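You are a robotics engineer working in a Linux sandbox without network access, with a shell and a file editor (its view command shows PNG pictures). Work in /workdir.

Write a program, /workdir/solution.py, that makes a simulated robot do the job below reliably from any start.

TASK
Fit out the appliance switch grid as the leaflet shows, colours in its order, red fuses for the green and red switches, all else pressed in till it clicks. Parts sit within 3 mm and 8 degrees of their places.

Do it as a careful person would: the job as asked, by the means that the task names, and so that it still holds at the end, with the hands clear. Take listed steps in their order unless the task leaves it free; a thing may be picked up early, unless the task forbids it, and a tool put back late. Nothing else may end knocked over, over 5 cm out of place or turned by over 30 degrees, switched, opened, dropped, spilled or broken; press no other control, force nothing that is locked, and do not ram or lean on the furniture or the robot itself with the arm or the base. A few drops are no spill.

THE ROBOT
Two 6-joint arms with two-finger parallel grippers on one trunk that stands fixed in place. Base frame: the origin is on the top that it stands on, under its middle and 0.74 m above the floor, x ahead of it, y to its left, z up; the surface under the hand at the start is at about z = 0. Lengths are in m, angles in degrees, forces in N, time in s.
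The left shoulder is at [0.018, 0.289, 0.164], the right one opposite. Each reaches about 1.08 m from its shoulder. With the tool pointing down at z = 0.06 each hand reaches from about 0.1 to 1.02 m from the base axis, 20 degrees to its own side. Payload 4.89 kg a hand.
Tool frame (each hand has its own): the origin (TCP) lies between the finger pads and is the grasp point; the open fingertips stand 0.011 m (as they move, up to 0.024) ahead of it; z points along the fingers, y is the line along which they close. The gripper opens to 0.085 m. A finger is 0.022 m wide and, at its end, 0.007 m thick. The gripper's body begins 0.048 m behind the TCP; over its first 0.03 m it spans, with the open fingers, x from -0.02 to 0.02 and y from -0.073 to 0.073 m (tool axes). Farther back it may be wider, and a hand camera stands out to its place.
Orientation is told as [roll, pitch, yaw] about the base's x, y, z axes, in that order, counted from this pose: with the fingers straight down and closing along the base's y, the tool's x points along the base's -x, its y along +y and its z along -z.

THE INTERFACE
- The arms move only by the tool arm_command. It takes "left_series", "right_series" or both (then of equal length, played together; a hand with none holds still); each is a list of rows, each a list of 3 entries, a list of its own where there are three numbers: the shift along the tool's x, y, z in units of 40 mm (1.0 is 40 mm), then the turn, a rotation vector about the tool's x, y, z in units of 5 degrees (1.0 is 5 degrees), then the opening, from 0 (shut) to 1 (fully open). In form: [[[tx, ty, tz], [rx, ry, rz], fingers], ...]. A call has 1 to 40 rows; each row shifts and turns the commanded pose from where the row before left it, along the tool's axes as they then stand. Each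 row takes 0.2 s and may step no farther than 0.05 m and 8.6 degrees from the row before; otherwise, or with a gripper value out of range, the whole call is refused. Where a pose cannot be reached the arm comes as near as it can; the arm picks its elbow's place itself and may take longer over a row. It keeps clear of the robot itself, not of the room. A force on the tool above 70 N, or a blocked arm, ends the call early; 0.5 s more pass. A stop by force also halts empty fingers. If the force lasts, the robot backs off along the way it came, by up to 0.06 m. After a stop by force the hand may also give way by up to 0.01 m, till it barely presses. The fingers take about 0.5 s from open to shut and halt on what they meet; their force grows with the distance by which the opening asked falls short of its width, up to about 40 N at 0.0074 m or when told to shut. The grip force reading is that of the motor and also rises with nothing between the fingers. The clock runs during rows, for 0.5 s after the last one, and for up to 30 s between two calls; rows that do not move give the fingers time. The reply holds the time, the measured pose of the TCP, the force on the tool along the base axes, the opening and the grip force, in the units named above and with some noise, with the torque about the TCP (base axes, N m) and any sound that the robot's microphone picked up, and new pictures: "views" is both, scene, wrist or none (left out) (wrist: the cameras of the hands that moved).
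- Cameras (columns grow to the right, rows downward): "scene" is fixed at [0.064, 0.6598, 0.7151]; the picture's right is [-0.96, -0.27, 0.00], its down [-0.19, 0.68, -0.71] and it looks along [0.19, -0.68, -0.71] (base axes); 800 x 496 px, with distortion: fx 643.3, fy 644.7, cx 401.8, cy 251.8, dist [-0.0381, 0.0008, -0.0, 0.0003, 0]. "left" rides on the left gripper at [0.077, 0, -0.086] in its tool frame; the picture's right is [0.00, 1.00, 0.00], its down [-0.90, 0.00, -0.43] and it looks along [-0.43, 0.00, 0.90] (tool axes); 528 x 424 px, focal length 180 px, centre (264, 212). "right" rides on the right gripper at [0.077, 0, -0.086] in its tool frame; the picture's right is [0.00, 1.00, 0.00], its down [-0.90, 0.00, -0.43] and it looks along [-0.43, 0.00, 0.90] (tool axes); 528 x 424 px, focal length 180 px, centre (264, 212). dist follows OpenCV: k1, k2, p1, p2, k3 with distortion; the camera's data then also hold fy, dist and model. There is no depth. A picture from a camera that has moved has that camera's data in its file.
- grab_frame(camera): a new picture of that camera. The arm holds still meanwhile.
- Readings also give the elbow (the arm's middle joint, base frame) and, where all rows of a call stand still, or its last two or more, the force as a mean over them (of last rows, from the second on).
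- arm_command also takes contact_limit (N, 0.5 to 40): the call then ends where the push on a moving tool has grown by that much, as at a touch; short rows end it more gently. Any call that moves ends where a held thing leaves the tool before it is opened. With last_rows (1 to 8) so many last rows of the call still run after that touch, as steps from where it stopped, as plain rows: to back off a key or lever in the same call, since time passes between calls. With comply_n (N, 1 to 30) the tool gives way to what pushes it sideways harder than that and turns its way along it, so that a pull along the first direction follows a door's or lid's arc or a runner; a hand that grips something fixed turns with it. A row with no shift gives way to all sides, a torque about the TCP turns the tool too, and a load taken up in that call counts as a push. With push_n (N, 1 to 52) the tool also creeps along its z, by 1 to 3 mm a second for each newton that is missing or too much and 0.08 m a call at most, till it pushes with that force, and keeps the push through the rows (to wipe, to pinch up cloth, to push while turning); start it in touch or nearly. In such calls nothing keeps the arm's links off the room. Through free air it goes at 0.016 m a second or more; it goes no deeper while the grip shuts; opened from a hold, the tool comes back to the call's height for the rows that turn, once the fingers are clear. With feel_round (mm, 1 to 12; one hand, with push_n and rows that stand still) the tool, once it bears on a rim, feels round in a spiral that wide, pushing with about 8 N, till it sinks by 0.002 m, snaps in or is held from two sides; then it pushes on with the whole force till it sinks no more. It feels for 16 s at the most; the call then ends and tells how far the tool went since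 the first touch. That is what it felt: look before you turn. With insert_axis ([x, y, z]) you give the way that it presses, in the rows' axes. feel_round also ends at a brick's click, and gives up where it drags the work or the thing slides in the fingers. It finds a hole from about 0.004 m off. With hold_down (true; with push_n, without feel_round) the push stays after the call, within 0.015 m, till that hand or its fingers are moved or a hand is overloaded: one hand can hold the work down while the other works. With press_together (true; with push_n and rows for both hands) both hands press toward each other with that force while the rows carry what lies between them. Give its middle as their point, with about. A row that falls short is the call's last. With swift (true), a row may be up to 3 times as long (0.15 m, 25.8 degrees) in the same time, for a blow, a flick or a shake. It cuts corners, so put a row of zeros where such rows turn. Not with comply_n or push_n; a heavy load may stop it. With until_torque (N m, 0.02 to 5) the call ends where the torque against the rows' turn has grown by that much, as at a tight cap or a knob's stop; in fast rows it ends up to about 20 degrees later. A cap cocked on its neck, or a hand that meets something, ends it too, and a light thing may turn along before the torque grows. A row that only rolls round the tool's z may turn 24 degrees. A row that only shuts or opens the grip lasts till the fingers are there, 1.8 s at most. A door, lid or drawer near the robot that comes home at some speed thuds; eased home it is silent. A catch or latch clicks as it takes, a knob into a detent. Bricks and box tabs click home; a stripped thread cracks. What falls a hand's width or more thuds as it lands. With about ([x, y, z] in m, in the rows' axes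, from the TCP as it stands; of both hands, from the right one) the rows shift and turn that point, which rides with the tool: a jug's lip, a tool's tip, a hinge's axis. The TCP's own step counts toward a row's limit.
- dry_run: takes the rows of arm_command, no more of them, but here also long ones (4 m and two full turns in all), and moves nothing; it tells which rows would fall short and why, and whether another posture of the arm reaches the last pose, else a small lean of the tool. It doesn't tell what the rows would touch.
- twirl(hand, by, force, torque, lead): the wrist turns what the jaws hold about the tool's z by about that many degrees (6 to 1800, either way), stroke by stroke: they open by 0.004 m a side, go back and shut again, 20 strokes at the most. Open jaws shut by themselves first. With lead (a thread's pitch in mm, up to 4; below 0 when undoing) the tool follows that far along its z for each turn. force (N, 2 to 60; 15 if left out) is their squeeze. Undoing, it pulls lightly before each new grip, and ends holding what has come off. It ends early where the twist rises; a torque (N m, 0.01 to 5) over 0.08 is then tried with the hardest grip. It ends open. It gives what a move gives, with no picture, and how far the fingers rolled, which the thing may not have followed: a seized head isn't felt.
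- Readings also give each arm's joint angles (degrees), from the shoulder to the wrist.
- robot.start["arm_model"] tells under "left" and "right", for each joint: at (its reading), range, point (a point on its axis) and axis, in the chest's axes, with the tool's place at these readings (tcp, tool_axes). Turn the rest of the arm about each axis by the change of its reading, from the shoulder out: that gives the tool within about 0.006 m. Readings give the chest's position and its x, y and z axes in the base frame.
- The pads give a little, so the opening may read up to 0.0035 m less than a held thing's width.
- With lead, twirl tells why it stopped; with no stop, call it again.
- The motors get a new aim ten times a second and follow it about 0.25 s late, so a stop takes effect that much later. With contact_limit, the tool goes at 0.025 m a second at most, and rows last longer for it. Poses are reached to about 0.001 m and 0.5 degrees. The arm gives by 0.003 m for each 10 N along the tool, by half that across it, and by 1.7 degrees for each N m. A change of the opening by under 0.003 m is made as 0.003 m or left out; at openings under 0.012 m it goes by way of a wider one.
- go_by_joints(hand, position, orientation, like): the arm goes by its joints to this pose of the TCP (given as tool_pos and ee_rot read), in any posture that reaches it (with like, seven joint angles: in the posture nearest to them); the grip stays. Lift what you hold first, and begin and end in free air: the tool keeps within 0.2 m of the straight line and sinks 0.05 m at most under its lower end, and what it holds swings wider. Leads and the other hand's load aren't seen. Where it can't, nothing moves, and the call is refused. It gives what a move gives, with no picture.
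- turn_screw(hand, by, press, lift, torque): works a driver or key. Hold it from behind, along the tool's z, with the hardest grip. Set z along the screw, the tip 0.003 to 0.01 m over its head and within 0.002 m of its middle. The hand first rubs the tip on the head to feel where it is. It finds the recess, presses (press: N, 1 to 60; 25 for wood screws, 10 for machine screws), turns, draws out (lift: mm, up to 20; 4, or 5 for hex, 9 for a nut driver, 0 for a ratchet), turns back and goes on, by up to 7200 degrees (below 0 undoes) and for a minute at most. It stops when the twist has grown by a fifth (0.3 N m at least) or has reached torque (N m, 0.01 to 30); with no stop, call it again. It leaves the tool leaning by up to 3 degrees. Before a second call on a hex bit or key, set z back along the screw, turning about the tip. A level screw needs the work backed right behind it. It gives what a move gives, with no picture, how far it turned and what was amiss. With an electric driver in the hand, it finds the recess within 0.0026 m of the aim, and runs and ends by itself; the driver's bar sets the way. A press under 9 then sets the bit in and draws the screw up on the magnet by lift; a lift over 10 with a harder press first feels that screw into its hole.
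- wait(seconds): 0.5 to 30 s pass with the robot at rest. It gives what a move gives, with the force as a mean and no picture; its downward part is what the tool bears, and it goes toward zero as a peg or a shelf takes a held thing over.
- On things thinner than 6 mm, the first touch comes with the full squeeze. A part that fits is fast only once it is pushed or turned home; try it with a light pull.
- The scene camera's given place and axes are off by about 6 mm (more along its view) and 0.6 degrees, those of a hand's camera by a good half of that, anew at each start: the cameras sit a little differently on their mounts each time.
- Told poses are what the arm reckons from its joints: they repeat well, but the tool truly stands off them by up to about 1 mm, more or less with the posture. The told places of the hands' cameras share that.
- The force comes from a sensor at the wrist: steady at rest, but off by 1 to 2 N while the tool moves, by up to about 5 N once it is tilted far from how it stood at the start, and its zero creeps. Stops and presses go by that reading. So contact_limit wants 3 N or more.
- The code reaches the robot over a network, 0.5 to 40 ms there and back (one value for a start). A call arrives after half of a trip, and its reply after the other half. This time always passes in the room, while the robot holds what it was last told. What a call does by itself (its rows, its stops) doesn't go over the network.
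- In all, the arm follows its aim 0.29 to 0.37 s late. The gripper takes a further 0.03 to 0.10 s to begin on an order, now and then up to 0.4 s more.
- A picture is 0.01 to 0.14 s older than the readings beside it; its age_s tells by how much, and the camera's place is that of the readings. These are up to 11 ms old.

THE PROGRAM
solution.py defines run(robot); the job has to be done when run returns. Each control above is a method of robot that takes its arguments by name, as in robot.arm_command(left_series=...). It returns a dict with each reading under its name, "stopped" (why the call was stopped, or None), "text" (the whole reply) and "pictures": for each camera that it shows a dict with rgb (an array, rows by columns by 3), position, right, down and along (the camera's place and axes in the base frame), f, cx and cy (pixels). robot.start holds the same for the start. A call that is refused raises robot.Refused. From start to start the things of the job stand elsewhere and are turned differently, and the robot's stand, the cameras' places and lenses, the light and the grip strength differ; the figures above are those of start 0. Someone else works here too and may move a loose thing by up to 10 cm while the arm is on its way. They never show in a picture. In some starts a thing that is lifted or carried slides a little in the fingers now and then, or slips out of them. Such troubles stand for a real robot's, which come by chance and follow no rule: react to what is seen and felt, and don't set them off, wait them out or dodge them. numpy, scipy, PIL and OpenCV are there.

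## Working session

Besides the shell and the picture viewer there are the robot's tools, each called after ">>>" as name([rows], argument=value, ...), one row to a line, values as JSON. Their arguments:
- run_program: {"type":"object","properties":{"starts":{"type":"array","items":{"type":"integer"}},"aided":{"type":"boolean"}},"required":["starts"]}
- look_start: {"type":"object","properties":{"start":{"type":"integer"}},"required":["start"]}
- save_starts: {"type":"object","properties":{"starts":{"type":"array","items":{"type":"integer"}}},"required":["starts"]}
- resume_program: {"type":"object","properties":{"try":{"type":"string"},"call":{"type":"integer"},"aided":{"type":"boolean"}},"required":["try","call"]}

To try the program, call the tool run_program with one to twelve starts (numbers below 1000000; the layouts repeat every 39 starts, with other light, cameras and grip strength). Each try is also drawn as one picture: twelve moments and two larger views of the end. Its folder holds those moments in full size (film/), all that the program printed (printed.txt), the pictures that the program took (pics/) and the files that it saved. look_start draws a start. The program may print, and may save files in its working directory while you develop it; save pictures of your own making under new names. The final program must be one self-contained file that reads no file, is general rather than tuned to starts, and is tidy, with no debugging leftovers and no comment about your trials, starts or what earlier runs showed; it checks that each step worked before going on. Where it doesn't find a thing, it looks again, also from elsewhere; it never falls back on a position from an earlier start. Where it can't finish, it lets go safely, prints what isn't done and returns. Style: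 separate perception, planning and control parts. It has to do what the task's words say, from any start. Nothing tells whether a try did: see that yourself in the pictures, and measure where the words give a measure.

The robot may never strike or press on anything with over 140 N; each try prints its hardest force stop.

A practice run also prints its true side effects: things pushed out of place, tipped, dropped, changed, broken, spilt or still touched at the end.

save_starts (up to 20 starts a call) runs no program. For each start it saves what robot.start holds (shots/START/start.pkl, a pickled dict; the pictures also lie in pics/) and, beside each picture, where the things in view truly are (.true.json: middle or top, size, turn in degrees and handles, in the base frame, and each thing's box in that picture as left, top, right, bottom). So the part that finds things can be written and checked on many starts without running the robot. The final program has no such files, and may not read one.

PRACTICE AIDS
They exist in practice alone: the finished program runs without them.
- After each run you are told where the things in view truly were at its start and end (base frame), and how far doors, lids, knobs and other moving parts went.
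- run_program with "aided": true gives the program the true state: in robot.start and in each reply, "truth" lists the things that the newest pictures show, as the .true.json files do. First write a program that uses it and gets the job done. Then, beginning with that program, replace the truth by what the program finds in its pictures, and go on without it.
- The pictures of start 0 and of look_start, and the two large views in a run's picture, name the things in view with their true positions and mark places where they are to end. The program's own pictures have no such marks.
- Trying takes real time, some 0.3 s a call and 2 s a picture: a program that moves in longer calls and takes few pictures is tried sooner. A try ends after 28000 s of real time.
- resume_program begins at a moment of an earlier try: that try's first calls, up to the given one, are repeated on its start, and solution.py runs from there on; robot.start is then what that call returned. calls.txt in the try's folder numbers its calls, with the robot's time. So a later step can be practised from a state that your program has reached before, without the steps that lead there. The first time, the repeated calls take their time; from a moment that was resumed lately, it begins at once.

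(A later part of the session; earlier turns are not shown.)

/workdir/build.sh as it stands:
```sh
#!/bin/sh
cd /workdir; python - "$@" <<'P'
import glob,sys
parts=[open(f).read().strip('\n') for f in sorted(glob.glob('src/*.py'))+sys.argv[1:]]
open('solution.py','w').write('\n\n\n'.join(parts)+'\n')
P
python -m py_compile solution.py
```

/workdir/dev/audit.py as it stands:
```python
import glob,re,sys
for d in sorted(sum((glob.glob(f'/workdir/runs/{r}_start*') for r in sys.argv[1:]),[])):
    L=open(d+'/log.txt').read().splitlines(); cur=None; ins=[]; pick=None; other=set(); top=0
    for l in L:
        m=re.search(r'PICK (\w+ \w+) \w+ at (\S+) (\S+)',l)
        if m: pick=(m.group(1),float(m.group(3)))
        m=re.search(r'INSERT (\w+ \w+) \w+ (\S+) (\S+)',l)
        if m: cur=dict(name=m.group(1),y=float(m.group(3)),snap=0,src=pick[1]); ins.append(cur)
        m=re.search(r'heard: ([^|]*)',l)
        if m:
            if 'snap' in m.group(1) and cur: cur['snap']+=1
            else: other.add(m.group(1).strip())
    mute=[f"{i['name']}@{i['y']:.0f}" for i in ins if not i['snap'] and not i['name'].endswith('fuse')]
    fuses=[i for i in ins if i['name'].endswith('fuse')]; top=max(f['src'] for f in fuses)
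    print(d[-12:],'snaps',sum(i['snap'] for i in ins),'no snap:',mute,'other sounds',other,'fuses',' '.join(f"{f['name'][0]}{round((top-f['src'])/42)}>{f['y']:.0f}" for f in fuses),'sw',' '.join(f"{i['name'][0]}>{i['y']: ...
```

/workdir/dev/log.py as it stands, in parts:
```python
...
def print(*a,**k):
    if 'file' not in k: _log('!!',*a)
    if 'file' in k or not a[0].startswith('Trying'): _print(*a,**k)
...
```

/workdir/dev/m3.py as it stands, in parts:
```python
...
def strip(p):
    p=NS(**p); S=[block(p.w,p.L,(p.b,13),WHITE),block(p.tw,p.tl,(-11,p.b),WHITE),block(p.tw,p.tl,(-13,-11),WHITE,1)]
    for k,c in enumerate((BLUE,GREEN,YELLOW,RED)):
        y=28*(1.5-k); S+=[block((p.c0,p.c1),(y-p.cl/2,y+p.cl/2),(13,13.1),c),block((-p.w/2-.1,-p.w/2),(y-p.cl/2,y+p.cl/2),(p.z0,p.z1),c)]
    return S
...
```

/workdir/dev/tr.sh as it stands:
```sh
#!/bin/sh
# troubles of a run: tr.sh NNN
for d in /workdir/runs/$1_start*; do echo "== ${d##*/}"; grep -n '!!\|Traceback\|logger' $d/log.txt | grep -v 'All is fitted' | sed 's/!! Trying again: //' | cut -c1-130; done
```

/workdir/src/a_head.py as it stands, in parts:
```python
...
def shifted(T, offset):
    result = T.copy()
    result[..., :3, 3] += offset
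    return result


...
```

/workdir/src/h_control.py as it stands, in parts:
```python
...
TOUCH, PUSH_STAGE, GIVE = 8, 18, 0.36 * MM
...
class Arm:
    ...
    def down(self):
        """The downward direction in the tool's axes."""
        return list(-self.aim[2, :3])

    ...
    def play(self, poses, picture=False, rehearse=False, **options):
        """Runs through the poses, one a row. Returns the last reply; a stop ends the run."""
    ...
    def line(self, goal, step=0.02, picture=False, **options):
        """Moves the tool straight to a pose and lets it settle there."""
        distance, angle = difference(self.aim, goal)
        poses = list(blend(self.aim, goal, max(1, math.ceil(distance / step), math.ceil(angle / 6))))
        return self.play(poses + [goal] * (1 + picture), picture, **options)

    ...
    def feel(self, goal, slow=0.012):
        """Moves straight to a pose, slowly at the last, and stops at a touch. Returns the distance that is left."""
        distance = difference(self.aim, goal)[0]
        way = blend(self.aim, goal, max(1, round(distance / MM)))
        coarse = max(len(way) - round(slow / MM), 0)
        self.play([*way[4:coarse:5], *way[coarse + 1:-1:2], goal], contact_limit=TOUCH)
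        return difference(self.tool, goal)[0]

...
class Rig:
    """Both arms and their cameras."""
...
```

```bash
cd /workdir; dev/tr.sh 032; python dev/audit.py 032
```

```text
== 032_start180
== 032_start183
116:[259 504s 782r p82] the fingers did not get the fuse holder
== 032_start186
286:[481 940s 1535r p145] the other hand cannot take the fuse cap
== 032_start188
23:[120 250s 429r p51] the other hand cannot take the green switch
36:[166 336s 511r p66] the fingers did not get the yellow switch
140:[345 682s 978r p115] stopped in row 8 (right hand): the held thing left the tool; the commanded pose is now the measured one
183:[445 871s 1345r p143] the other hand cannot take the fuse holder
348:[692 1383s 2077r p213] the other hand cannot take the fuse cap
== 032_start194
== 032_start231
135:[151 325s 587r p57] the other hand cannot take the yellow switch
434:[382 769s 1212r p115] stopped in row 6 (left hand): the held thing left the tool; the commanded pose is now the measured one
746:[600 1180s 1813r p180] the other hand cannot take the fuse cap
032_start180 snaps 15 no snap: [] other sounds set() fuses b1>42 r0>14 b2>-14 r3>-42 sw b>42 g>14 y>-14 r>-42
032_start183 snaps 15 no snap: [] other sounds {'pop'} fuses b1>42 r0>14 b2>-14 r3>-42 sw b>42 g>14 y>-14 r>-42
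032_start186 snaps 15 no snap: [] other sounds set() fuses b1>42 r0>14 b2>-14 r3>-42 sw b>42 g>14 y>-14 r>-42
032_start188 snaps 15 no snap: [] other sounds set() fuses b1>42 r0>14 b2>-14 r3>-42 sw b>42 r>-42 g>14 y>-14
032_start194 snaps 15 no snap: [] other sounds set() fuses b1>42 r0>14 b2>-14 r3>-42 sw b>42 g>14 y>-14 r>-42
032_start231 snaps 15 no snap: [] other sounds set() fuses b1>42 r0>14 b2>-14 r3>-42 sw b>42 g>14 r>-42 y>-14
```

```bash
cd /workdir && n=$(grep -n 'pop' runs/032_start183/log.txt | head -1 | cut -d: -f1); sed -n "$((n-14)),$((n+16))p" runs/032_start183/log.txt | cut -c1-170; grep -l 'heard:.*pop' runs/*/log.txt; grep -ho 'heard: [a-z, ]*' runs/*/log.txt | sort | uniq -c
```

```text
[363 703s 1014r p112]   fit_held cover plate 0.68 d -0.1 0.1 -0.0 0.0 0.2 -0.2
[363 703s 1014r p112] INSERT cover plate left -48.0 0.0 56.0 0 grasp -0.1 0.1 18.2 127.0 -127.4 -0.2
[365 706s 1018r p113]   fit_held cover plate 0.62 d -0.0 -0.1 -0.0 -0.0 0.1 -0.0
[366 708s 1021r p114]   fit_held cover plate 0.66 d 0.1 0.4 0.1 0.0 0.0 -0.0
[366 708s 1021r p114]   board d 1.9 -1.5 0.3 -0.0 -0.0 0.0
[368 712s 1028r p114]    text: stopped in row 8 (left hand): touch
[368 712s 1028r p114]   feel left -0.0 -0.0 3.4 -0.0 0.2 -0.1 F -0 1 1
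[370 714s 1034r p114]   push 12  went 0.1 -0.1 -0.1 -0.0 -0.1 0.0 F -0 1 1 z 76.8 76.9
[372 717s 1038r p115]   board d -0.3 -0.4 0.5 -0.1 0.1 -0.1
[372 717s 1038r p115]   clicked False
[372 717s 1038r p115]   confirm cover plate 0.83 d 0.1 0.4 -0.1 -0.1 0.0 -0.1
[372 717s 1038r p115] PRESS
[375 723s 1043r p115]   feel left 0.4 -0.2 0.9 0.1 -0.1 0.2 F -0 1 3
[377 727s 1053r p115]    text: heard: snap
[378 728s 1057r p115]    text: heard: pop | stopped in row 3 (left hand): the held thing left the tool
[378 728s 1057r p115]   push 50  went -0.2 -0.3 -1.3 -0.2 0.7 -0.2 F 1 0 2 z 84.0 84.2
[380 731s 1060r p116]   pressed True
[380 731s 1061r p116] PICK cover plate right at 411.7 -241.6 25.3 -0.2 -0.0 -0.0 w 58.2 open 72.2 merit 53 tilt 0
[385 741s 1070r p117]   confirm cover plate 0.90 d -1.5 1.8 0.1 0.1 0.0 0.1
[387 746s 1073r p117]   feel left 0.1 -0.4 -0.1 -0.2 -0.0 0.2 F -1 1 0
[388 747s 1076r p117]   shut 58.0 F -1 1 -0
[389 750s 1081r p118]   fit_held cover plate 0.72 d 0.4 0.8 0.2 -0.0 -0.3 -0.0
[389 750s 1081r p118] INSERT cover plate right 48.0 0.0 56.0 0. grasp -0.0 0.8 17.7 -127.1 127.1 -0.4
[391 752s 1085r p119]   fit_held cover plate 0.76 d -0.2 -0.0 -0.1 -0.0 0.0 0.0
[392 754s 1087r p120]   fit_held cover plate 0.78 d -0.1 0.1 -0.1 0.0 -0.0 -0.0
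[392 754s 1088r p120]   board d -1.9 1.1 1.1 0.0 0.2 0.0
[394 757s 1093r p120]    text: stopped in row 5 (right hand): touch
[394 757s 1093r p120]   feel left 0.1 0.5 13.2 0.4 0.0 -0.0 F -1 -0 1
[395 765s 1116r p120]    text: the right tool went since the first touch: [-0.0009, -0.0004, -0.0106] | stopped in row 5 (right hand): it sank and bears again, or is held
[395 765s 1116r p120]   push 10 {'feel_round': 3} went -0.6 -0.2 -10.5 -0.5 -0.2 -0.2 F -1 0 1 z 76.1 76.1
[397 768s 1125r p120]   push 12  went 0.1 0.4 -0.1 0.1 -0.0 0.0 F -1 0 0 z 76.0 76.1
runs/032_start183/log.txt
      1 heard: pop 
    649 heard: snap
      2 heard: snap 
```

```bash
cd /workdir && f(){ echo "== $1"; sed -n "$2p" runs/032_start$1/log.txt | grep -v 'head pan\|credit' | cut -c1-150; }; f 188 14,24; f 188 132,186; f 188 340,350
```

```text
== 188
[111 232s 411r p48]   push 45  went 0.0 0.6 -13.9 0.1 -0.0 0.0 F -1 -1 5 z 77.3 77.3
[113 235s 414r p49]   board d 0.2 -0.1 -0.1 0.0 0.2 -0.0
[113 235s 414r p49]   clicked True
[113 235s 416r p49] PICK green switch right at 175.8 -11.7 13.3 -23.6 -111.3 117.1 w 30.0 open 44.0 merit 6 tilt 3
[116 241s 421r p50]   confirm green switch 0.51 d 0.1 -0.3 0.0 0.2 -0.1 0.0
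[118 246s 424r p50]   feel left 0.7 0.1 -0.0 0.2 0.1 0.2 F -1 0 1
[119 247s 426r p50]   shut 30.1 F -0 0 1
[120 250s 429r p51]   fit_held green switch 0.56 d -0.2 0.1 -0.1 0.0 0.1 -0.0
[120 250s 429r p51] HANDOVER from right
[120 250s 429r p51] !! Trying again: the other hand cannot take the green switch
[121 251s 430r p51]   shut 30.1 F -1 0 -0
== 188
[334 658s 954r p112]   push 45  went 0.5 -0.2 -12.6 0.1 0.1 0.0 F 2 3 1 z 80.3 80.3
[336 660s 958r p113]   board d 0.2 -0.3 0.2 -0.0 0.1 0.0
[336 660s 958r p113]   clicked True
[336 660s 960r p113] PICK fuse holder right at 167.9 285.2 13.2 66.6 67.7 71.5 w 32.0 open 46.0 merit 38 tilt 3
[341 674s 970r p114]   confirm fuse holder 0.53 d -0.1 0.0 0.0 0.0 -0.1 -0.4
[343 678s 974r p114]   feel left 0.1 -0.3 -0.4 0.2 0.1 -0.1 F -2 0 1
[344 680s 975r p114]   shut 31.9 F -2 0 1
[345 682s 978r p115]    text: stopped in row 8 (right hand): the held thing left the tool
[345 682s 978r p115] !! Trying again: stopped in row 8 (right hand): the held thing left the tool; the commanded pose is now the measured one
[346 683s 979r p115]   shut 0.0 F -1 0 0
[353 697s 992r p118]   board d 0.1 -0.2 0.6 0.1 0.2 -0.0
[375 733s 1029r p128] update 10 views [0.04 0.15] [0.3  0.41] 5s lost [] new [('fuse holder', '85.4 280.0 19.6 -145.6 -105.6 -0.3')]
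[375 733s 1032r p128] PICK fuse holder left at 85.4 280.0 19.6 -145.6 -105.6 -0.3 w 23.2 open 37.2 merit 36 tilt 30
[378 744s 1040r p129]   confirm fuse holder 0.56 d -0.5 0.2 -0.0 -0.1 -0.1 0.0
[380 749s 1044r p129]   feel left 0.1 0.2 -0.4 -0.3 -0.0 -0.1 F -0 2 -0
[381 750s 1045r p129]   shut 23.2 F -1 1 0
[382 752s 1048r p130]   fit_held fuse holder 0.53 d 0.1 0.1 0.1 0.1 -0.1 -0.1
[382 752s 1048r p130] HANDOVER from left
[384 756s 1054r p131]   fit_held fuse holder 0.52 d 0.5 -0.0 0.5 0.0 -0.2 -0.0
[387 765s 1064r p132]   fit_held fuse holder 0.61 d -1.3 -1.3 -0.1 0.1 -0.0 0.1
[389 769s 1068r p132]   feel left 0.2 -0.0 -0.2 -0.3 -0.0 0.1 F 0 6 -3
[390 770s 1070r p132]   shut 30.1 F -0 7 -4
[392 773s 1073r p132] INSERT fuse holder right 48.0 -42.0 43.0  grasp -0.1 0.0 34.3 127.3 127.3 0.0
[396 784s 1090r p133]   fit_held fuse holder 0.57 d 0.8 -0.1 0.6 0.0 -0.4 -0.0
[397 786s 1094r p134]   fit_held fuse holder 0.62 d -0.2 -0.1 -0.0 0.0 -0.3 -0.0
[397 786s 1094r p134]   board d -0.1 0.4 0.1 0.1 0.0 0.0
[399 791s 1108r p134]    text: stopped in row 13 (right hand): touch
[399 791s 1108r p134]   feel left 0.3 0.4 9.3 -0.1 -0.1 -0.1 F -0 -1 1
[401 794s 1118r p134]    text: heard: snap
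[402 796s 1122r p134]   push 45  went 0.3 0.8 -8.1 0.1 -0.0 -0.0 F -0 3 3 z 78.1 78.1
[404 798s 1126r p135]   board d -0.1 0.5 -0.0 0.1 0.1 0.0
[404 798s 1126r p135]   clicked True
[404 798s 1128r p135] PICK fuse holder right at 319.7 362.2 19.7 49.2 -69.3 -44.9 w 32.0 open 52.0 merit 25 tilt 16
[407 806s 1155r p136]   confirm fuse holder 0.54 d 0.1 0.4 -0.0 0.2 -0.0 0.3
[409 810s 1230r p136]   feel left -0.8 0.1 0.5 0.2 0.2 0.3 F -1 -1 2
[410 811s 1234r p136]   shut 33.2 F -1 -2 2
[411 813s 1264r p137]   fit_held fuse holder 0.42 d -0.1 -0.5 0.0 0.0 0.0 -0.0
[411 813s 1264r p137] HANDOVER from right
[413 819s 1272r p138]   fit_held fuse holder 0.33 d -0.2 0.1 -0.1 0.0 0.0 -0.0
[416 824s 1279r p139]   fit_held fuse holder 0.23 d 0.1 -0.3 -0.4 0.1 0.1 -0.0
[418 828s 1284r p139]   feel left 0.6 0.0 0.9 -0.1 -0.2 -0.0 F -1 -0 -2
[419 830s 1287r p139]   shut 32.9 F -0 0 -2
[425 839s 1299r p140]   fit_held fuse holder 0.40 d 0.0 -0.1 0.1 0.1 -0.0 -0.1
[428 844s 1307r p141]   fit_held fuse holder 0.31 d -0.0 -0.3 0.2 0.2 -0.1 0.0
[430 848s 1313r p141]   feel left 0.2 0.1 -0.0 -0.2 0.2 0.0 F -1 -0 -1
[431 849s 1315r p141]   shut 31.9 F -0 1 -1
[437 858s 1328r p142]   fit_held fuse holder 0.36 d -0.0 0.3 -0.0 0.1 -0.0 -0.1
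[440 863s 1335r p143]   fit_held fuse holder 0.39 d -0.1 -0.2 0.5 0.3 -0.0 0.1
[442 867s 1340r p143]   feel left -0.0 -0.0 -0.0 -0.1 -0.1 0.2 F -0 0 -1
[443 868s 1342r p143]   shut 31.9 F 2 1 -1
[445 871s 1345r p143] !! Trying again: the other hand cannot take the fuse holder
[446 872s 1346r p143]   shut 32.9 F -1 5 -2
[446 872s 1346r p143] PUTDOWN right
[451 887s 1369r p143]    text: stopped in row 21 (right hand): touch
== 188
[683 1351s 2036r p211]   board d -0.3 -0.0 0.8 0.0 0.1 -0.0
[683 1351s 2036r p211]   clicked True
[683 1351s 2050r p211] PICK fuse cap right at 475.5 -151.2 8.0 -127.2 -0.4 -127.2 w 15.8 open 29.8 merit 9 tilt 0
[688 1376s 2068r p212]   confirm fuse cap 0.67 d 0.6 -0.4 -0.0 -0.0 0.0 -0.3
[690 1380s 2072r p212]   feel left -0.1 0.4 -0.2 -0.2 0.1 0.1 F -1 0 2
[691 1381s 2073r p212]   shut 16.1 F -1 0 1
[692 1383s 2077r p213]   fit_held fuse cap 0.55 d -0.2 -0.1 -0.1 -0.0 0.0 -0.0
[692 1383s 2077r p213] HANDOVER from right
[692 1383s 2077r p213] !! Trying again: the other hand cannot take the fuse cap
[693 1384s 2079r p213]   shut 16.1 F -1 -0 -0
[693 1384s 2079r p213] PUTDOWN right
```

```bash
cd /workdir && cat > dev/probe_pop.py <<'P'
def run(robot):
    rig=Rig(robot); arm=rig.arms['left']; arm.opening=0.038
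    def say(tag,reply):
        extra=[l[:200] for l in reply['text'].splitlines() if not l.startswith(('clock','left_','right_','chest','picture')) and l.strip()]
        print(tag,f'z {arm.tool[2,3]*1000:.1f} gap {arm.gap*1000:.1f} grip {reply["left_finger_force"]} F',arm.force,extra)
    say('start',robot.start)
    say('unload',arm.line(shifted(arm.aim,GIVE*arm.force[2]*Z),step=0.006))
    low=arm.aim
    say('up',arm.line(shifted(low,0.02*Z)))
    arm.feel(shifted(low,-0.002*Z),slow=0.03); print('touch',arm.tool[2,3]*1000)
    for f in (17,33,50): say(f'push {f}',arm.play([arm.aim]*5,push_n=float(f),insert_axis=arm.down()))
    say('unload',arm.line(shifted(arm.aim,GIVE*arm.force[2]*Z),step=0.006))
    say('up',arm.line(shifted(low,0.04*Z),picture=True))
P
./build.sh dev/probe_pop.py; grep -n "push 50" runs/03[0-2]*/log.txt | cut -d' ' -f1,8- | cut -c6-120 | head -12
```

```text
030_start156/log.txt:181:[388 50  went 0.7 0.0 -1.6 -0.2 -0.1 -0.0 F 0 0 7 z 83.3 84.1
030_start156/log.txt:202:[414 50  went 1.5 0.3 -1.6 0.2 0.1 0.0 F 0 1 1 z 83.2 83.9
030_start158/log.txt:181:[362 50  went 1.3 0.0 -1.9 0.5 -0.0 0.0 F 1 -0 1 z 82.7 83.1
030_start158/log.txt:203:[389 50  went 1.3 0.0 -1.5 0.0 -0.2 0.0 F -1 0 4 z 83.6 83.7
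030_start163/log.txt:199:[448 50  went 0.0 0.1 -1.1 -0.0 -0.1 -0.0 F 0 0 3 z 83.6 83.6
030_start163/log.txt:220:[474 50  went 0.4 -0.4 -1.4 -0.0 0.1 0.0 F -0 0 1 z 83.6 83.9
030_start163/log.txt:301:[585 50  went 0.6 0.5 -1.3 0.1 -0.1 0.0 F -0 2 4 z 103.7 104.2
030_start165/log.txt:168:[350 50  went 0.6 0.0 -1.5 0.1 0.1 0.0 F -1 -0 1 z 83.7 84.0
030_start165/log.txt:189:[376 50  went 1.0 0.0 -1.4 0.1 0.1 -0.0 F 0 1 -0 z 83.6 84.3
030_start166/log.txt:180:[362 50  went 0.7 -0.1 -1.2 -0.0 -0.1 0.1 F -1 0 0 z 83.9 83.9
030_start166/log.txt:201:[388 50  went 0.6 0.2 -1.5 0.1 -0.1 0.0 F -1 0 3 z 83.3 83.4
030_start181/log.txt:470:[408 50  went 0.9 -0.4 -1.5 -0.3 -0.1 -0.0 F 0 -1 0 z 83.5 84.1
```

>>> resume_program(try="032_start183", call=377)

```text
start 183: the program ran to its end; ended at 740 s after 8 calls; force stops 0; side effects: none; picture: runs/033_start183/film.png
truly, at the start (base frame, m): brown fuse middle [0.24, -0.207, 0.025], turned -90.0 degrees; red fuse middle [0.24, -0.165, 0.025], turned -90.0 degrees; brown fuse middle [0.24, -0.249, 0.025], turned -90.0 degrees; red fuse middle [0.24, -0.291, 0.025], turned -90.0 degrees; blue fridge switch middle [0.163, 0.117, 0.013], turned -97.0 degrees; fuse holder middle [0.259, 0.134, 0.024], turned 139.0 degrees; fuse cap middle [0.473, -0.162, 0.009], turned 91.0 degrees; green hood switch middle [0.174, -0.054, 0.013], turned 8.0 degrees; fuse holder middle [0.342, 0.096, 0.024], turned 82.0 degrees; fuse cap middle [0.483, 0.038, 0.009], turned -125.0 degrees; yellow washer switch middle [0.245, 0.223, 0.034], turned -90.0 degrees; fuse holder middle [0.325, 0.177, 0.031], turned -90.0 degrees; fuse cap middle [0.315, -0.257, 0.021], turned -90.0 degrees; red hob switch middle [0.18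, 0.067, 0.018], turned 158.0 degrees; fuse holder middle [0.334, 0.23, 0.024], turned 106.0 degrees; fuse cap middle [0.176, -0.241, 0.009], turned -32.0 degrees
truly, at the end (base frame, m): brown fuse middle [0.24, -0.207, 0.025], turned -90.0 degrees; red fuse middle [0.24, -0.165, 0.025], turned -90.0 degrees; brown fuse middle [0.24, -0.249, 0.025], turned -90.0 degrees; red fuse middle [0.24, -0.291, 0.025], turned -90.0 degrees; blue fridge switch middle [0.243, 0.001, 0.046], turned -90.0 degrees; fuse holder middle [0.339, -0.055, 0.043], turned 90.0 degrees; fuse cap middle [0.473, -0.162, 0.009], turned 91.0 degrees; green hood switch middle [0.243, -0.027, 0.046], turned 90.0 degrees; fuse holder middle [0.339, -0.027, 0.043], turned -91.0 degrees; fuse cap middle [0.483, 0.038, 0.009], turned -125.0 degrees; yellow washer switch middle [0.243, -0.055, 0.046], turned -90.0 degrees; fuse holder middle [0.339, 0.001, 0.044], turned -90.0 degrees; fuse cap middle [0.315, -0.257, 0.021], turned -90.0 degrees; red hob switch middle [0.243, -0.083, 0.046], turned -90.0 degrees; fuse holder middle [0.339, -0.083, 0.043], turned 90.0 degrees; fuse cap middle [0.176, -0.241, 0.009], turned -32.0 degrees
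start z 83.9 gap 36.7 grip 5.1 F [-4.4  6.7 28.9] ["left joints allow a turn about the tool's z of: [130.0, -210.0]", 'heard: snap']
unload z 84.1 gap 38.4 grip 0.0 F [1.3 0.6 1.7] ["left joints allow a turn about the tool's z of: [130.0, -210.0]", 'heard: pop', 'stopped in row 3 (left hand): the held thing left the tool; the commanded pose is now the measured one']
up z 104.1 gap 38.4 grip 0.1 F [-0.2  0.2 -0.6] ["left joints allow a turn about the tool's z of: [130.0, -210.0]"]
touch 84.0
push 17 z 83.9 gap 38.9 grip 2.0 F [-1.8  4.3 16.5] ["left joints allow a turn about the tool's z of: [130.0, -210.0]"]
push 33 z 84.0 gap 37.2 grip 11.2 F [-2.   7.6 31.7] ["left joints allow a turn about the tool's z of: [130.0, -210.0]", 'heard: snap']
push 50 z 83.9 gap 37.2 grip 10.7 F [-4.7 11.5 49.6] ["left joints allow a turn about the tool's z of: [130.0, -210.0]"]
unload z 84.8 gap 35.5 grip 0.1 F [-0.4  1.5  6. ] ["left joints allow a turn about the tool's z of: [130.0, -210.0]", 'stopped in row 3 (left hand): the held thing left the tool; the commanded pose is now the measured one']
up z 123.3 gap 38.4 grip 0.2 F [-0.3  0.5 -0.4] ["left joints allow a turn about the tool's z of: [130.0, -210.0]"]
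```

```bash
cd /workdir && cat > dev/probe_pop.py <<'P'
def run(robot):
    rig=Rig(robot); arm=rig.arms['left']; arm.opening=0.038
    def say(tag,reply):
        extra=[l[:60] for l in reply['text'].splitlines() if not l.startswith(('clock','left','right','chest','picture')) and l.strip()]
        print(tag,f'z {arm.tool[2,3]*1000:.1f} gap {arm.gap*1000:.1f} F',arm.force,extra)
    say('push 50',arm.play([arm.aim]*5,push_n=50.0,insert_axis=arm.down()))
    say('unload',arm.line(shifted(arm.aim,GIVE*arm.force[2]*Z),step=0.006))
    low=arm.aim
    say('up',arm.line(shifted(low,0.02*Z)))
    arm.feel(shifted(low,-0.002*Z),slow=0.03); print('touch',arm.tool[2,3]*1000)
    for f in (17,33,50): say(f'push {f}',arm.play([arm.aim]*5,push_n=float(f),insert_axis=arm.down()))
    say('unload',arm.line(shifted(arm.aim,GIVE*arm.force[2]*Z),step=0.006))
    say('up',arm.line(shifted(low,0.04*Z),picture=True))
P
./build.sh dev/probe_pop.py
```

```text
(no output)
```

>>> resume_program(try="032_start183", call=377)

```text
start 183: the program ran to its end; ended at 743 s after 9 calls; force stops 0; side effects: none; picture: runs/034_start183/film.png
truly, at the start (base frame, m): brown fuse middle [0.24, -0.207, 0.025], turned -90.0 degrees; red fuse middle [0.24, -0.165, 0.025], turned -90.0 degrees; brown fuse middle [0.24, -0.249, 0.025], turned -90.0 degrees; red fuse middle [0.24, -0.291, 0.025], turned -90.0 degrees; blue fridge switch middle [0.163, 0.117, 0.013], turned -97.0 degrees; fuse holder middle [0.259, 0.134, 0.024], turned 139.0 degrees; fuse cap middle [0.473, -0.162, 0.009], turned 91.0 degrees; green hood switch middle [0.174, -0.054, 0.013], turned 8.0 degrees; fuse holder middle [0.342, 0.096, 0.024], turned 82.0 degrees; fuse cap middle [0.483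, 0.038, 0.009], turned -125.0 degrees; yellow washer switch middle [0.245, 0.223, 0.034], turned -90.0 degrees; fuse holder middle [0.325, 0.177, 0.031], turned -90.0 degrees; fuse cap middle [0.315, -0.257, 0.021], turned -90.0 degrees; red hob switch middle [0.18, 0.067, 0.018], turned 158.0 degrees; fuse holder middle [0.334, 0.23, 0.024], turned 106.0 degrees; fuse cap middle [0.176, -0.241, 0.009], turned -32.0 degrees
truly, at the end (base frame, m): brown fuse middle [0.24, -0.207, 0.025], turned -90.0 degrees; red fuse middle [0.24, -0.165, 0.025], turned -90.0 degrees; brown fuse middle [0.24, -0.249, 0.025], turned -90.0 degrees; red fuse middle [0.24, -0.291, 0.025], turned -90.0 degrees; blue fridge switch middle [0.243, 0.001, 0.046], turned -90.0 degrees; fuse holder middle [0.339, -0.055, 0.043], turned 90.0 degrees; fuse cap middle [0.473, -0.162, 0.009], turned 91.0 degrees; green hood switch middle [0.243, -0.027, 0.046], turned 90.0 degrees; fuse holder middle [0.339, -0.027, 0.043], turned -91.0 degrees; fuse cap middle [0.483, 0.038, 0.009], turned -125.0 degrees; yellow washer switch middle [0.243, -0.055, 0.046], turned -90.0 degrees; fuse holder middle [0.339, 0.001, 0.044], turned -90.0 degrees; fuse cap middle [0.315, -0.257, 0.021], turned -90.0 degrees; red hob switch middle [0.243, -0.083, 0.046], turned -90.0 degrees; fuse holder middle [0.339, -0.083, 0.043], turned 90.0 degrees; fuse cap middle [0.176, -0.241, 0.009], turned -32.0 degrees
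push 50 z 82.5 gap 41.5 F [-5.4  9.8 47. ] []
unload z 84.4 gap 36.7 F [-0.2  0.9  4. ] ['stopped in row 3 (left hand): the held thing left the tool; ']
up z 103.6 gap 36.7 F [-0.3  0.3 -0.6] []
touch 84.4
push 17 z 84.2 gap 37.2 F [-0.6  3.3 16. ] []
push 33 z 84.1 gap 37.9 F [-2.8  7.3 33.6] []
push 50 z 83.5 gap 40.0 F [-2.2 10.9 49. ] []
unload z 84.0 gap 38.4 F [-1.   2.3  8.5] ['stopped in row 3 (left hand): the held thing left the tool; ']
up z 121.8 gap 38.4 F [-0.4  0.1 -0.5] []
```

```bash
cd /workdir; ls; cat build.sh; wc -l src/*.py; diff -r src src_bak_030 && echo same
```

```text
__pycache__
build.sh
dev
pics
runs
shots
solution.py
src
src_bak_020
src_bak_022
src_bak_024
src_bak_030
start0
view
#!/bin/sh
cd /workdir; python - "$@" <<'P'
import glob,sys
parts=[open(f).read().strip('\n') for f in sorted(glob.glob('src/*.py'))+sys.argv[1:]]
open('solution.py','w').write('\n\n\n'.join(parts)+'\n')
P
python -m py_compile solution.py
   110 src/a_head.py
   110 src/b_robot.py
    98 src/c_solids.py
    90 src/c_z_kit.py
   184 src/c_zz_kinds.py
   119 src/d_view.py
   182 src/e_fit.py
    86 src/e_g_scene.py
   226 src/e_h_parts.py
   223 src/e_i_world.py
   141 src/f_space.py
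    91 src/g_a_looks.py
   250 src/g_b_grips.py
   195 src/h_control.py
    86 src/i_scout.py
   214 src/j_skills.py
   120 src/k_job.py
  2525 total
same
```

```bash
cd /workdir; cat src/h_control.py
```

```text
# ----------------------------------------------------------------------------
# Control: turning poses into rows, and keeping track of what the arms tell
# ----------------------------------------------------------------------------

ROWS_PER_CALL = 40
ROW_SHIFT, ROW_TURN = 0.04, 5.0
TOUCH, PUSH_STAGE, GIVE = 8, 18, 0.36 * MM


class Trouble(Exception):
    """A step did not come out as planned."""


class NoWay(Trouble):
    """An arm cannot get to a place."""


class Arm:
    def __init__(self, rig, side):
        self.rig, self.side = rig, side
        self.opening = FULL_GAP
        self.aim = None
        self.load = None
        self.grasp = None
        self.width = None

    def read(self, reply):
        roll, pitch, yaw = reply[self.side + "_ee_rot"]
        self.tool = pose(reply[self.side + "_tool_pos"], tool_axes(yaw, pitch, roll))
        self.joints = np.delete(reply[self.side + "_joint angles"], 2)
        self.gap = reply[self.side + "_finger_gap"]
        self.force = np.array(reply[self.side + "_ft_force"])

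    def links(self):
        return np.column_stack([forward(self.side, self.joints)[1][0], LINK_RADII])

    def hand(self):
        return hand_balls(round(min(self.gap, FULL_GAP) / MM))

    def bulk(self):
        """Balls of the hand and of what it holds, in the tool's frame."""
        if self.load is None:
            return self.hand()
        return np.vstack([placed(self.grasp, self.load.kind.balls), self.hand()])

    def fingers(self):
        return moved(finger_solids(self.gap), self.tool)

    def grip(self):
        return Grip(inverse(self.grasp), self.width)

    def holds(self, width, excess=1.5 * MM):
        """Whether the shut fingers have halted on something of this width."""
        return -3.8 * MM < self.gap - width < excess

    def down(self):
        """The downward direction in the tool's axes."""
        return list(-self.aim[2, :3])

    def rows(self, poses):
        """Rows that lead the commanded pose through these poses."""
        steps = inverse(np.array([self.aim, *poses[:-1]])) @ np.array(poses)
        turns = Rotation.from_matrix(steps[:, :3, :3]).as_rotvec(degrees=True)
        return [[list(step[:3, 3] / ROW_SHIFT), list(spin / ROW_TURN), min(self.opening / FULL_GAP, 1.0)]
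                for step, spin in zip(steps, turns)]

    def play(self, poses, picture=False, rehearse=False, **options):
        """Runs through the poses, one a row. Returns the last reply; a stop ends the run."""
        for first in range(0, len(poses), ROWS_PER_CALL):
            part = poses[first:first + ROWS_PER_CALL]
            series = {self.side + "_series": self.rows(part)}
            if rehearse and "fall short" in self.rig.robot.dry_run(**series)["text"]:
                raise NoWay("the arm cannot follow the way")
            if picture and first + ROWS_PER_CALL >= len(poses):
                options["views"] = "wrist"
            reply = self.rig.robot.arm_command(**series, **options)
            self.rig.read(reply)
            on_aim = near(part[-1], self.tool, 1.2 * MM, 0.7) and not reply["stopped"] and "push_n" not in options
            self.aim = blend(part[-1], self.tool, 3)[0] if on_aim else self.tool
            if reply["stopped"]:
                break
        return reply

    def follow(self, postures, picture=False):
        """Moves the joints straight from one posture to the next."""
        poses, start = [], self.joints
        for goal in postures:
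            share = np.linspace(0, 1, 60)
            tools = forward(self.side, start + share[:, None] * (goal - start))[0]
            effort = np.cumsum([0] + [max(d / 0.04, a / 7.5) + 1e-6 for d, a in map(difference, tools, tools[1:])])
            eased = np.linspace(-0.5, effort[-1] + 0.5, math.ceil(effort[-1]) + 2)[1:]
            poses += list(forward(self.side, start + np.interp(eased, effort, share)[:, None] * (goal - start))[0])
            poses.append(poses[-1])
            start = goal
        self._expect(self.play(poses + poses[-1:], picture, rehearse=True), poses[-1])

    def line(self, goal, step=0.02, picture=False, **options):
        """Moves the tool straight to a pose and lets it settle there."""
        distance, angle = difference(self.aim, goal)
        poses = list(blend(self.aim, goal, max(1, math.ceil(distance / step), math.ceil(angle / 6))))
        return self.play(poses + [goal] * (1 + picture), picture, **options)

    def move(self, goal, step=0.02, picture=False, **options):
        self._expect(self.line(goal, step, picture, **options), goal)

    def feel(self, goal, slow=0.012):
        """Moves straight to a pose, slowly at the last, and stops at a touch. Returns the distance that is left."""
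        distance = difference(self.aim, goal)[0]
        way = blend(self.aim, goal, max(1, round(distance / MM)))
        coarse = max(len(way) - round(slow / MM), 0)
        self.play([*way[4:coarse:5], *way[coarse + 1:-1:2], goal], contact_limit=TOUCH)
        return difference(self.tool, goal)[0]

    def push_down(self, force, **options):
        """Pushes ever harder, up to this force or till a click, and takes the load off again.

        Returns the tool's pose under the load."""
        clicks = self.rig.clicks
        for stage in np.linspace(0, force, 1 + math.ceil(force / PUSH_STAGE))[1:]:
            reply = self.play([self.aim] * 5, push_n=float(stage), insert_axis=self.down(), **options)
            if reply["stopped"] or self.rig.clicks > clicks:
                break
        loaded = self.tool
        if self.force[2] > 3:
            self.line(shifted(self.aim, GIVE * self.force[2] * Z), step=0.006)
        return loaded

    def set_gap(self, gap):
        self.opening = gap
        self.play([self.aim])

    def release(self, room):
        self.load = None
        self.set_gap(self.gap + room)

    def _expect(self, reply, goal):
        if reply["stopped"] or not near(self.tool, goal, 4 * MM, 2.5):
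            raise Trouble(reply["stopped"] or "the arm fell short")


class Rig:
    """Both arms and their cameras."""

    def __init__(self, robot):
        self.robot = robot
        self.arms = {side: Arm(self, side) for side in SIDES}
        self.lenses = {side: Lens() for side in SIDES}
        self.random = np.random.default_rng(0)
        self.view = None
        self.clicks = 0
        self.read(robot.start)
        for arm in self.arms.values():
            arm.aim = arm.tool

    def read(self, reply):
        for arm in self.arms.values():
            arm.read(reply)
        self.clicks += any(line.startswith("heard") and "snap" in line for line in reply.get("text", "").splitlines())
        for side in set(SIDES) & set(reply["pictures"]):
            own, other = self.arms[side], self.arms[other_side(side)]
            robot = [MAST, own.links()[:-3], other.links(), placed(other.tool, other.hand())]
            self.view = View(reply["pictures"][side], side, self.lenses[side], own.hand()[:-2], np.vstack(robot))

    def travel(self, side, joints, obstacles, picture=False, park=True):
        """Takes one arm to a posture by a free route, with the other arm parked first."""
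        arm, other = self.arms[side], self.arms[other_side(side)]
        if park and np.abs(other.joints - PARKED).max() > 3:
            self.park(other.side, obstacles)
        route = Space(side, arm.bulk(), obstacles, other.joints, other.bulk()).route(arm.joints, joints, self.random)
        if route is None:
            raise NoWay("there is no free way")
        arm.follow(route, picture)
        return self.view

    def park(self, side, obstacles):
        """Parks an arm, and before it the other one if that is in its way."""
        try:
            self.travel(side, PARKED, obstacles, park=False)
        except NoWay:
            self.travel(other_side(side), PARKED, obstacles, park=False)
            self.travel(side, PARKED, obstacles, park=False)

    def tour(self, stations, obstacles):
        """Takes a picture at each of these sides and postures that can be reached, in a short order."""
        views, stations = [], list(stations)
        while stations:
            side, joints = stations.pop(np.argmin([self.effort(*station) for station in stations]))
            with contextlib.suppress(NoWay):
                views.append(self.travel(side, joints, obstacles, picture=True))
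        return views

    def effort(self, side, joints):
        """A measure of how far the arms have to go till one of them has this posture."""
        changes = np.array([joints - self.arms[side].joints, PARKED - self.arms[other_side(side)].joints])
        return np.linalg.norm(changes * JOINT_WEIGHTS, axis=1) @ (1, 3)
```

```bash
cd /workdir; cat src/j_skills.py
```

```text
# ----------------------------------------------------------------------------
# Control: taking, handing over and fitting a part
# ----------------------------------------------------------------------------

RESTING = np.array([2 * MM, 2 * MM, 0.4 * MM, 1.0, 1.0, 6.0])
HELD = np.array([0.6 * MM, 0.8 * MM, 0.6 * MM, 0.3, 0.5, 0.3])
HELD_BY_OTHER = np.array([1.0 * MM] * 3 + [0.7] * 3)
IN_SEAT = np.array([0.7 * MM, 0.7 * MM, 1.5 * MM, 2.0, 2.0, 2.0])
ASKEW = 6 * MM
PRESS_FORCE = 50


class Hands:
    def __init__(self, rig, world):
        self.rig, self.world = rig, world

    def go(self, arm, tool, **options):
        """Takes an arm to a tool pose; if there is no way, the next plans shun that posture."""
        joints = joints_for(arm.side, tool)
        if not comfortable(joints)[0]:
            raise NoWay("the place is out of reach")
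        try:
            return self.rig.travel(arm.side, joints[0], self.world.airspace(), **options)
        except NoWay:
            self.world.refused.append((arm.side, joints[0]))
            raise

    def pick_up(self, pick):
        """Returns the arm, holding the part in free air."""
        arm, part, world = self.rig.arms[pick.side], pick.part, self.world
        arm.set_gap(pick.opening)
        view = self.go(arm, backed(part.pose @ pick.reach, PICK_BACK), picture=True)
        seen, share = confirm(part.kind, [view], part.pose[None], world.without(part).around(), RESTING)
        if share > DOUBTFUL and near(seen, part.pose, 4 * MM, 15):
            part.pose = seen
        elif len(part.failed_grips) < 2 and not part.kind.slim:
            world.miss(part, arm.side, arm.tool, blank=True)
            raise Trouble(f"the {part.kind.name} is not where it was")
        tool = part.pose @ pick.reach
        arm.line(backed(tool, PICK_BACK - 0.02))
        if not (self._pinch(arm, tool, pick.leeway) and arm.holds(pick.grip.width, ASKEW)):
            part.misses += 1
            world.miss(part, arm.side, tool, blank=arm.gap < MM)
            arm.set_gap(pick.opening)
            arm.line(backed(tool, PICK_BACK))
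            raise Trouble(f"the fingers did not get the {part.kind.name}")
        world.take(part)
        arm.load, arm.width, arm.grasp = part, pick.grip.width, grasp_after(arm.tool, tool, pick.grip)
        arm.move(shifted(arm.aim, PICK_BACK * Z), step=0.012, picture=True)
        self.measure_grasp(arm)
        return arm

    def _pinch(self, arm, tool, leeway):
        """Feels its way to a tool pose and shuts the fingers, unless it is stopped short by more than the leeway."""
        left = arm.feel(tool)
        if left > max(leeway, 3 * MM):
            return False
        if left > 1.5 * MM:
            arm.line(backed(arm.aim, 1.2 * MM))
        arm.set_gap(0)
        return True

    def measure_grasp(self, arm):
        """Checks the grip, and finds in the newest picture how the part sits between the fingers."""
        kind, own = arm.load.kind, self.rig.view.side == arm.side
        if not arm.holds(arm.width):
            raise Trouble(f"the {kind.name} is out of the grip")
        if not (own and kind.slim):
            seen, share = fit_held(kind, self.rig.view, arm.tool @ arm.grasp, arm.tool, arm.fingers(),
                                   HELD if own else HELD_BY_OTHER)
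            if share > FAINT:
                arm.grasp = inverse(arm.tool) @ seen

    def hand_over(self, giver, slot):
        """Returns the other arm, holding the part by its top."""
        taker = self.rig.arms[other_side(giver.side)]
        for _ in range(3):
            plan = plan_handover(self.world, slot, giver.side, giver.grip(), -0.5 * MM, self.rig.random)
            if plan is None:
                break
            with contextlib.suppress(NoWay):
                if self._pass(giver, taker, *plan):
                    return taker
        raise Trouble(f"the other hand cannot take the {slot.kind.name}")

    def _pass(self, giver, taker, grip, meeting):
        """Holds the part out at the meeting place. Returns whether the other hand has taken it by this grip."""
        opening = grip.width + 2 * FINGER_ROOMS[0]
        self.go(giver, meeting @ giver.grip().pose, picture=True)
        self.measure_grasp(giver)
        taker.set_gap(opening)
        self.go(taker, backed(giver.tool @ giver.grasp @ grip.pose, HANDOVER_BACK), picture=True, park=False)
        self.measure_grasp(giver)
        if hands_apart(giver.grip(), [grip])[0] < -MM:
            return False
        tool = giver.tool @ giver.grasp @ grip.pose
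        taker.line(backed(tool, HANDOVER_BACK - 0.015))
        if not (self._pinch(taker, tool, 0) and taker.holds(grip.width)):
            taker.set_gap(opening)
            taker.line(backed(tool, HANDOVER_BACK))
            return False
        taker.load, taker.width, taker.grasp = giver.load, grip.width, grasp_after(taker.tool, tool, grip)
        giver.release(2 * RELEASE)
        giver.move(backed(giver.aim, HANDOVER_BACK))
        return True

    def insert(self, arm, slot):
        """Brings the part down into its slot, pushes it and lets go. Returns whether it clicked."""
        world, part, handling = self.world, arm.load, slot.kind.handling
        seat = plan_seating(world, slot, arm.side, arm.grip())
        if seat is None:
            raise Trouble(f"the {slot.kind.name} cannot go in by this grip")

        def tool_at(board, height):
            return shifted(board @ seat @ inverse(arm.grasp), height * Z)

        def height():
            return (arm.tool @ arm.grasp - board @ seat)[2, 3]

        self.go(arm, tool_at(world.board, handling.engage + HIGH_HOVER), picture=True)
        self.measure_grasp(arm)
        clicks = self.rig.clicks
        for spiral in (3, 4, 6):
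            if plan_seating(world, slot, arm.side, arm.grip()) is None:
                break
            arm.move(tool_at(world.board, handling.engage + HOVER), picture=True)
            self.measure_grasp(arm)
            board = world.follow_board([self.rig.view], moved(slot.kind.solids, arm.tool @ arm.grasp) + arm.fingers())
            if board is None:
                break
            arm.line(tool_at(board, handling.engage + HOVER / 2))
            arm.feel(tool_at(board, -MM), slow=HIGH_HOVER)
            if height() > handling.engage - 3.5 * MM:
                arm.push_down(10, feel_round=spiral)
            if arm.holds(arm.width) and height() < handling.engage - 3.5 * MM:
                if self.rig.clicks == clicks:
                    arm.push_down(handling.push)
                part.pose = shifted(board @ seat, max(height(), 0) * Z)
                world.loose.append(part)
                arm.release(RELEASE)
                arm.line(shifted(arm.aim, 0.04 * Z), picture=True)
                world.follow_board([self.rig.view], moved(part.kind.solids, part.pose))
                return self.rig.clicks > clicks
            arm.move(tool_at(board, handling.engage + HOVER + 0.01))
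        arm.move(shifted(arm.aim, 0.03 * Z))
        raise Trouble(f"the {slot.kind.name} does not find its way in")

    def press_home(self, slot):
        """Presses the part in the slot with the fingertips. Returns whether it clicked or is all the way down."""
        plan = plan_press(self.world, slot, self.rig.effort)
        if plan is None:
            raise Trouble(f"there is no room to press the {slot.kind.name}")
        arm, tool, board, clicks = self.rig.arms[plan[0]], plan[1], self.world.board, self.rig.clicks
        arm.set_gap(slot.kind.handling.press[0])
        if not near(arm.tool, shifted(tool, 0.04 * Z), 0.02, 10):
            self.go(arm, shifted(tool, 0.04 * Z), picture=True)
            self.world.follow_board([self.rig.view], [])
            tool = self.world.board @ inverse(board) @ tool
        arm.line(shifted(tool, 0.025 * Z))
        arm.feel(tool, slow=0.03)
        down = -2.3 * MM < (arm.push_down(PRESS_FORCE) - tool)[2, 3] < 0
        if arm.opening > 0:
            arm.release(RELEASE)
        arm.line(shifted(tool, 0.04 * Z), picture=True)
        return down or self.rig.clicks > clicks

    def sits_in(self, slot, part):
        """Whether the newest picture shows the part standing in the slot."""
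        around = self.world.without(part).around()
        seen, share = confirm(part.kind, [self.rig.view.bared()], part.pose[None], around, IN_SEAT)
        return share > FAINT and self.world.stands_in(slot, replace(part, pose=seen))

    def put_down(self, arm):
        """Sets what the arm holds on free ground."""
        part, tool = arm.load, plan_put_down(self.world, arm.side, arm.bulk())
        if tool is None:
            raise Trouble("there is no free ground")
        self.go(arm, shifted(tool, 0.04 * Z))
        arm.feel(shifted(tool, -0.025 * Z), slow=0.03)
        part.pose = arm.tool @ arm.grasp
        arm.release(2 * RELEASE)
        self.world.miss(part, arm.side, arm.tool, blank=False)
        arm.move(shifted(arm.aim, PICK_BACK * Z))

    def drag_free(self, part):
        """Draws a part away from what hems it in, with the fingertips on its top."""
        plan = plan_drag(self.world, part)
        if plan is None:
            raise Trouble(f"the {part.kind.name} cannot be reached")
        side, tool, shift = plan
        arm = self.rig.arms[side]
        arm.set_gap(0)
        self.go(arm, shifted(tool, PICK_BACK * Z))
        self.world.lose(part)
        arm.feel(shifted(tool, -6 * MM * Z), slow=0.016)
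        arm.play(blend(arm.aim, shifted(arm.aim, shift), 12), push_n=6, insert_axis=arm.down())
        part.pose, part.misses = shifted(part.pose, shift), 0
        arm.move(shifted(arm.aim, PICK_BACK * Z))

    def empty(self):
        """Notes what has slipped from the hands, and puts down what has not."""
        for arm in (arm for arm in self.rig.arms.values() if arm.load is not None):
            arm.set_gap(0)
            if arm.gap > 2 * MM:
                self.put_down(arm)
            else:
                arm.load.pose = arm.tool @ arm.grasp
                self.world.lose(arm.load)
                arm.release(2 * RELEASE)


def grasp_after(reached, planned, grip):
    """The part's pose in the tool's frame once the fingers have shut and centred it."""
    return shifted(inverse(grip.pose), (inverse(reached) @ planned)[:3, 3] * (1, 0, 1))
```

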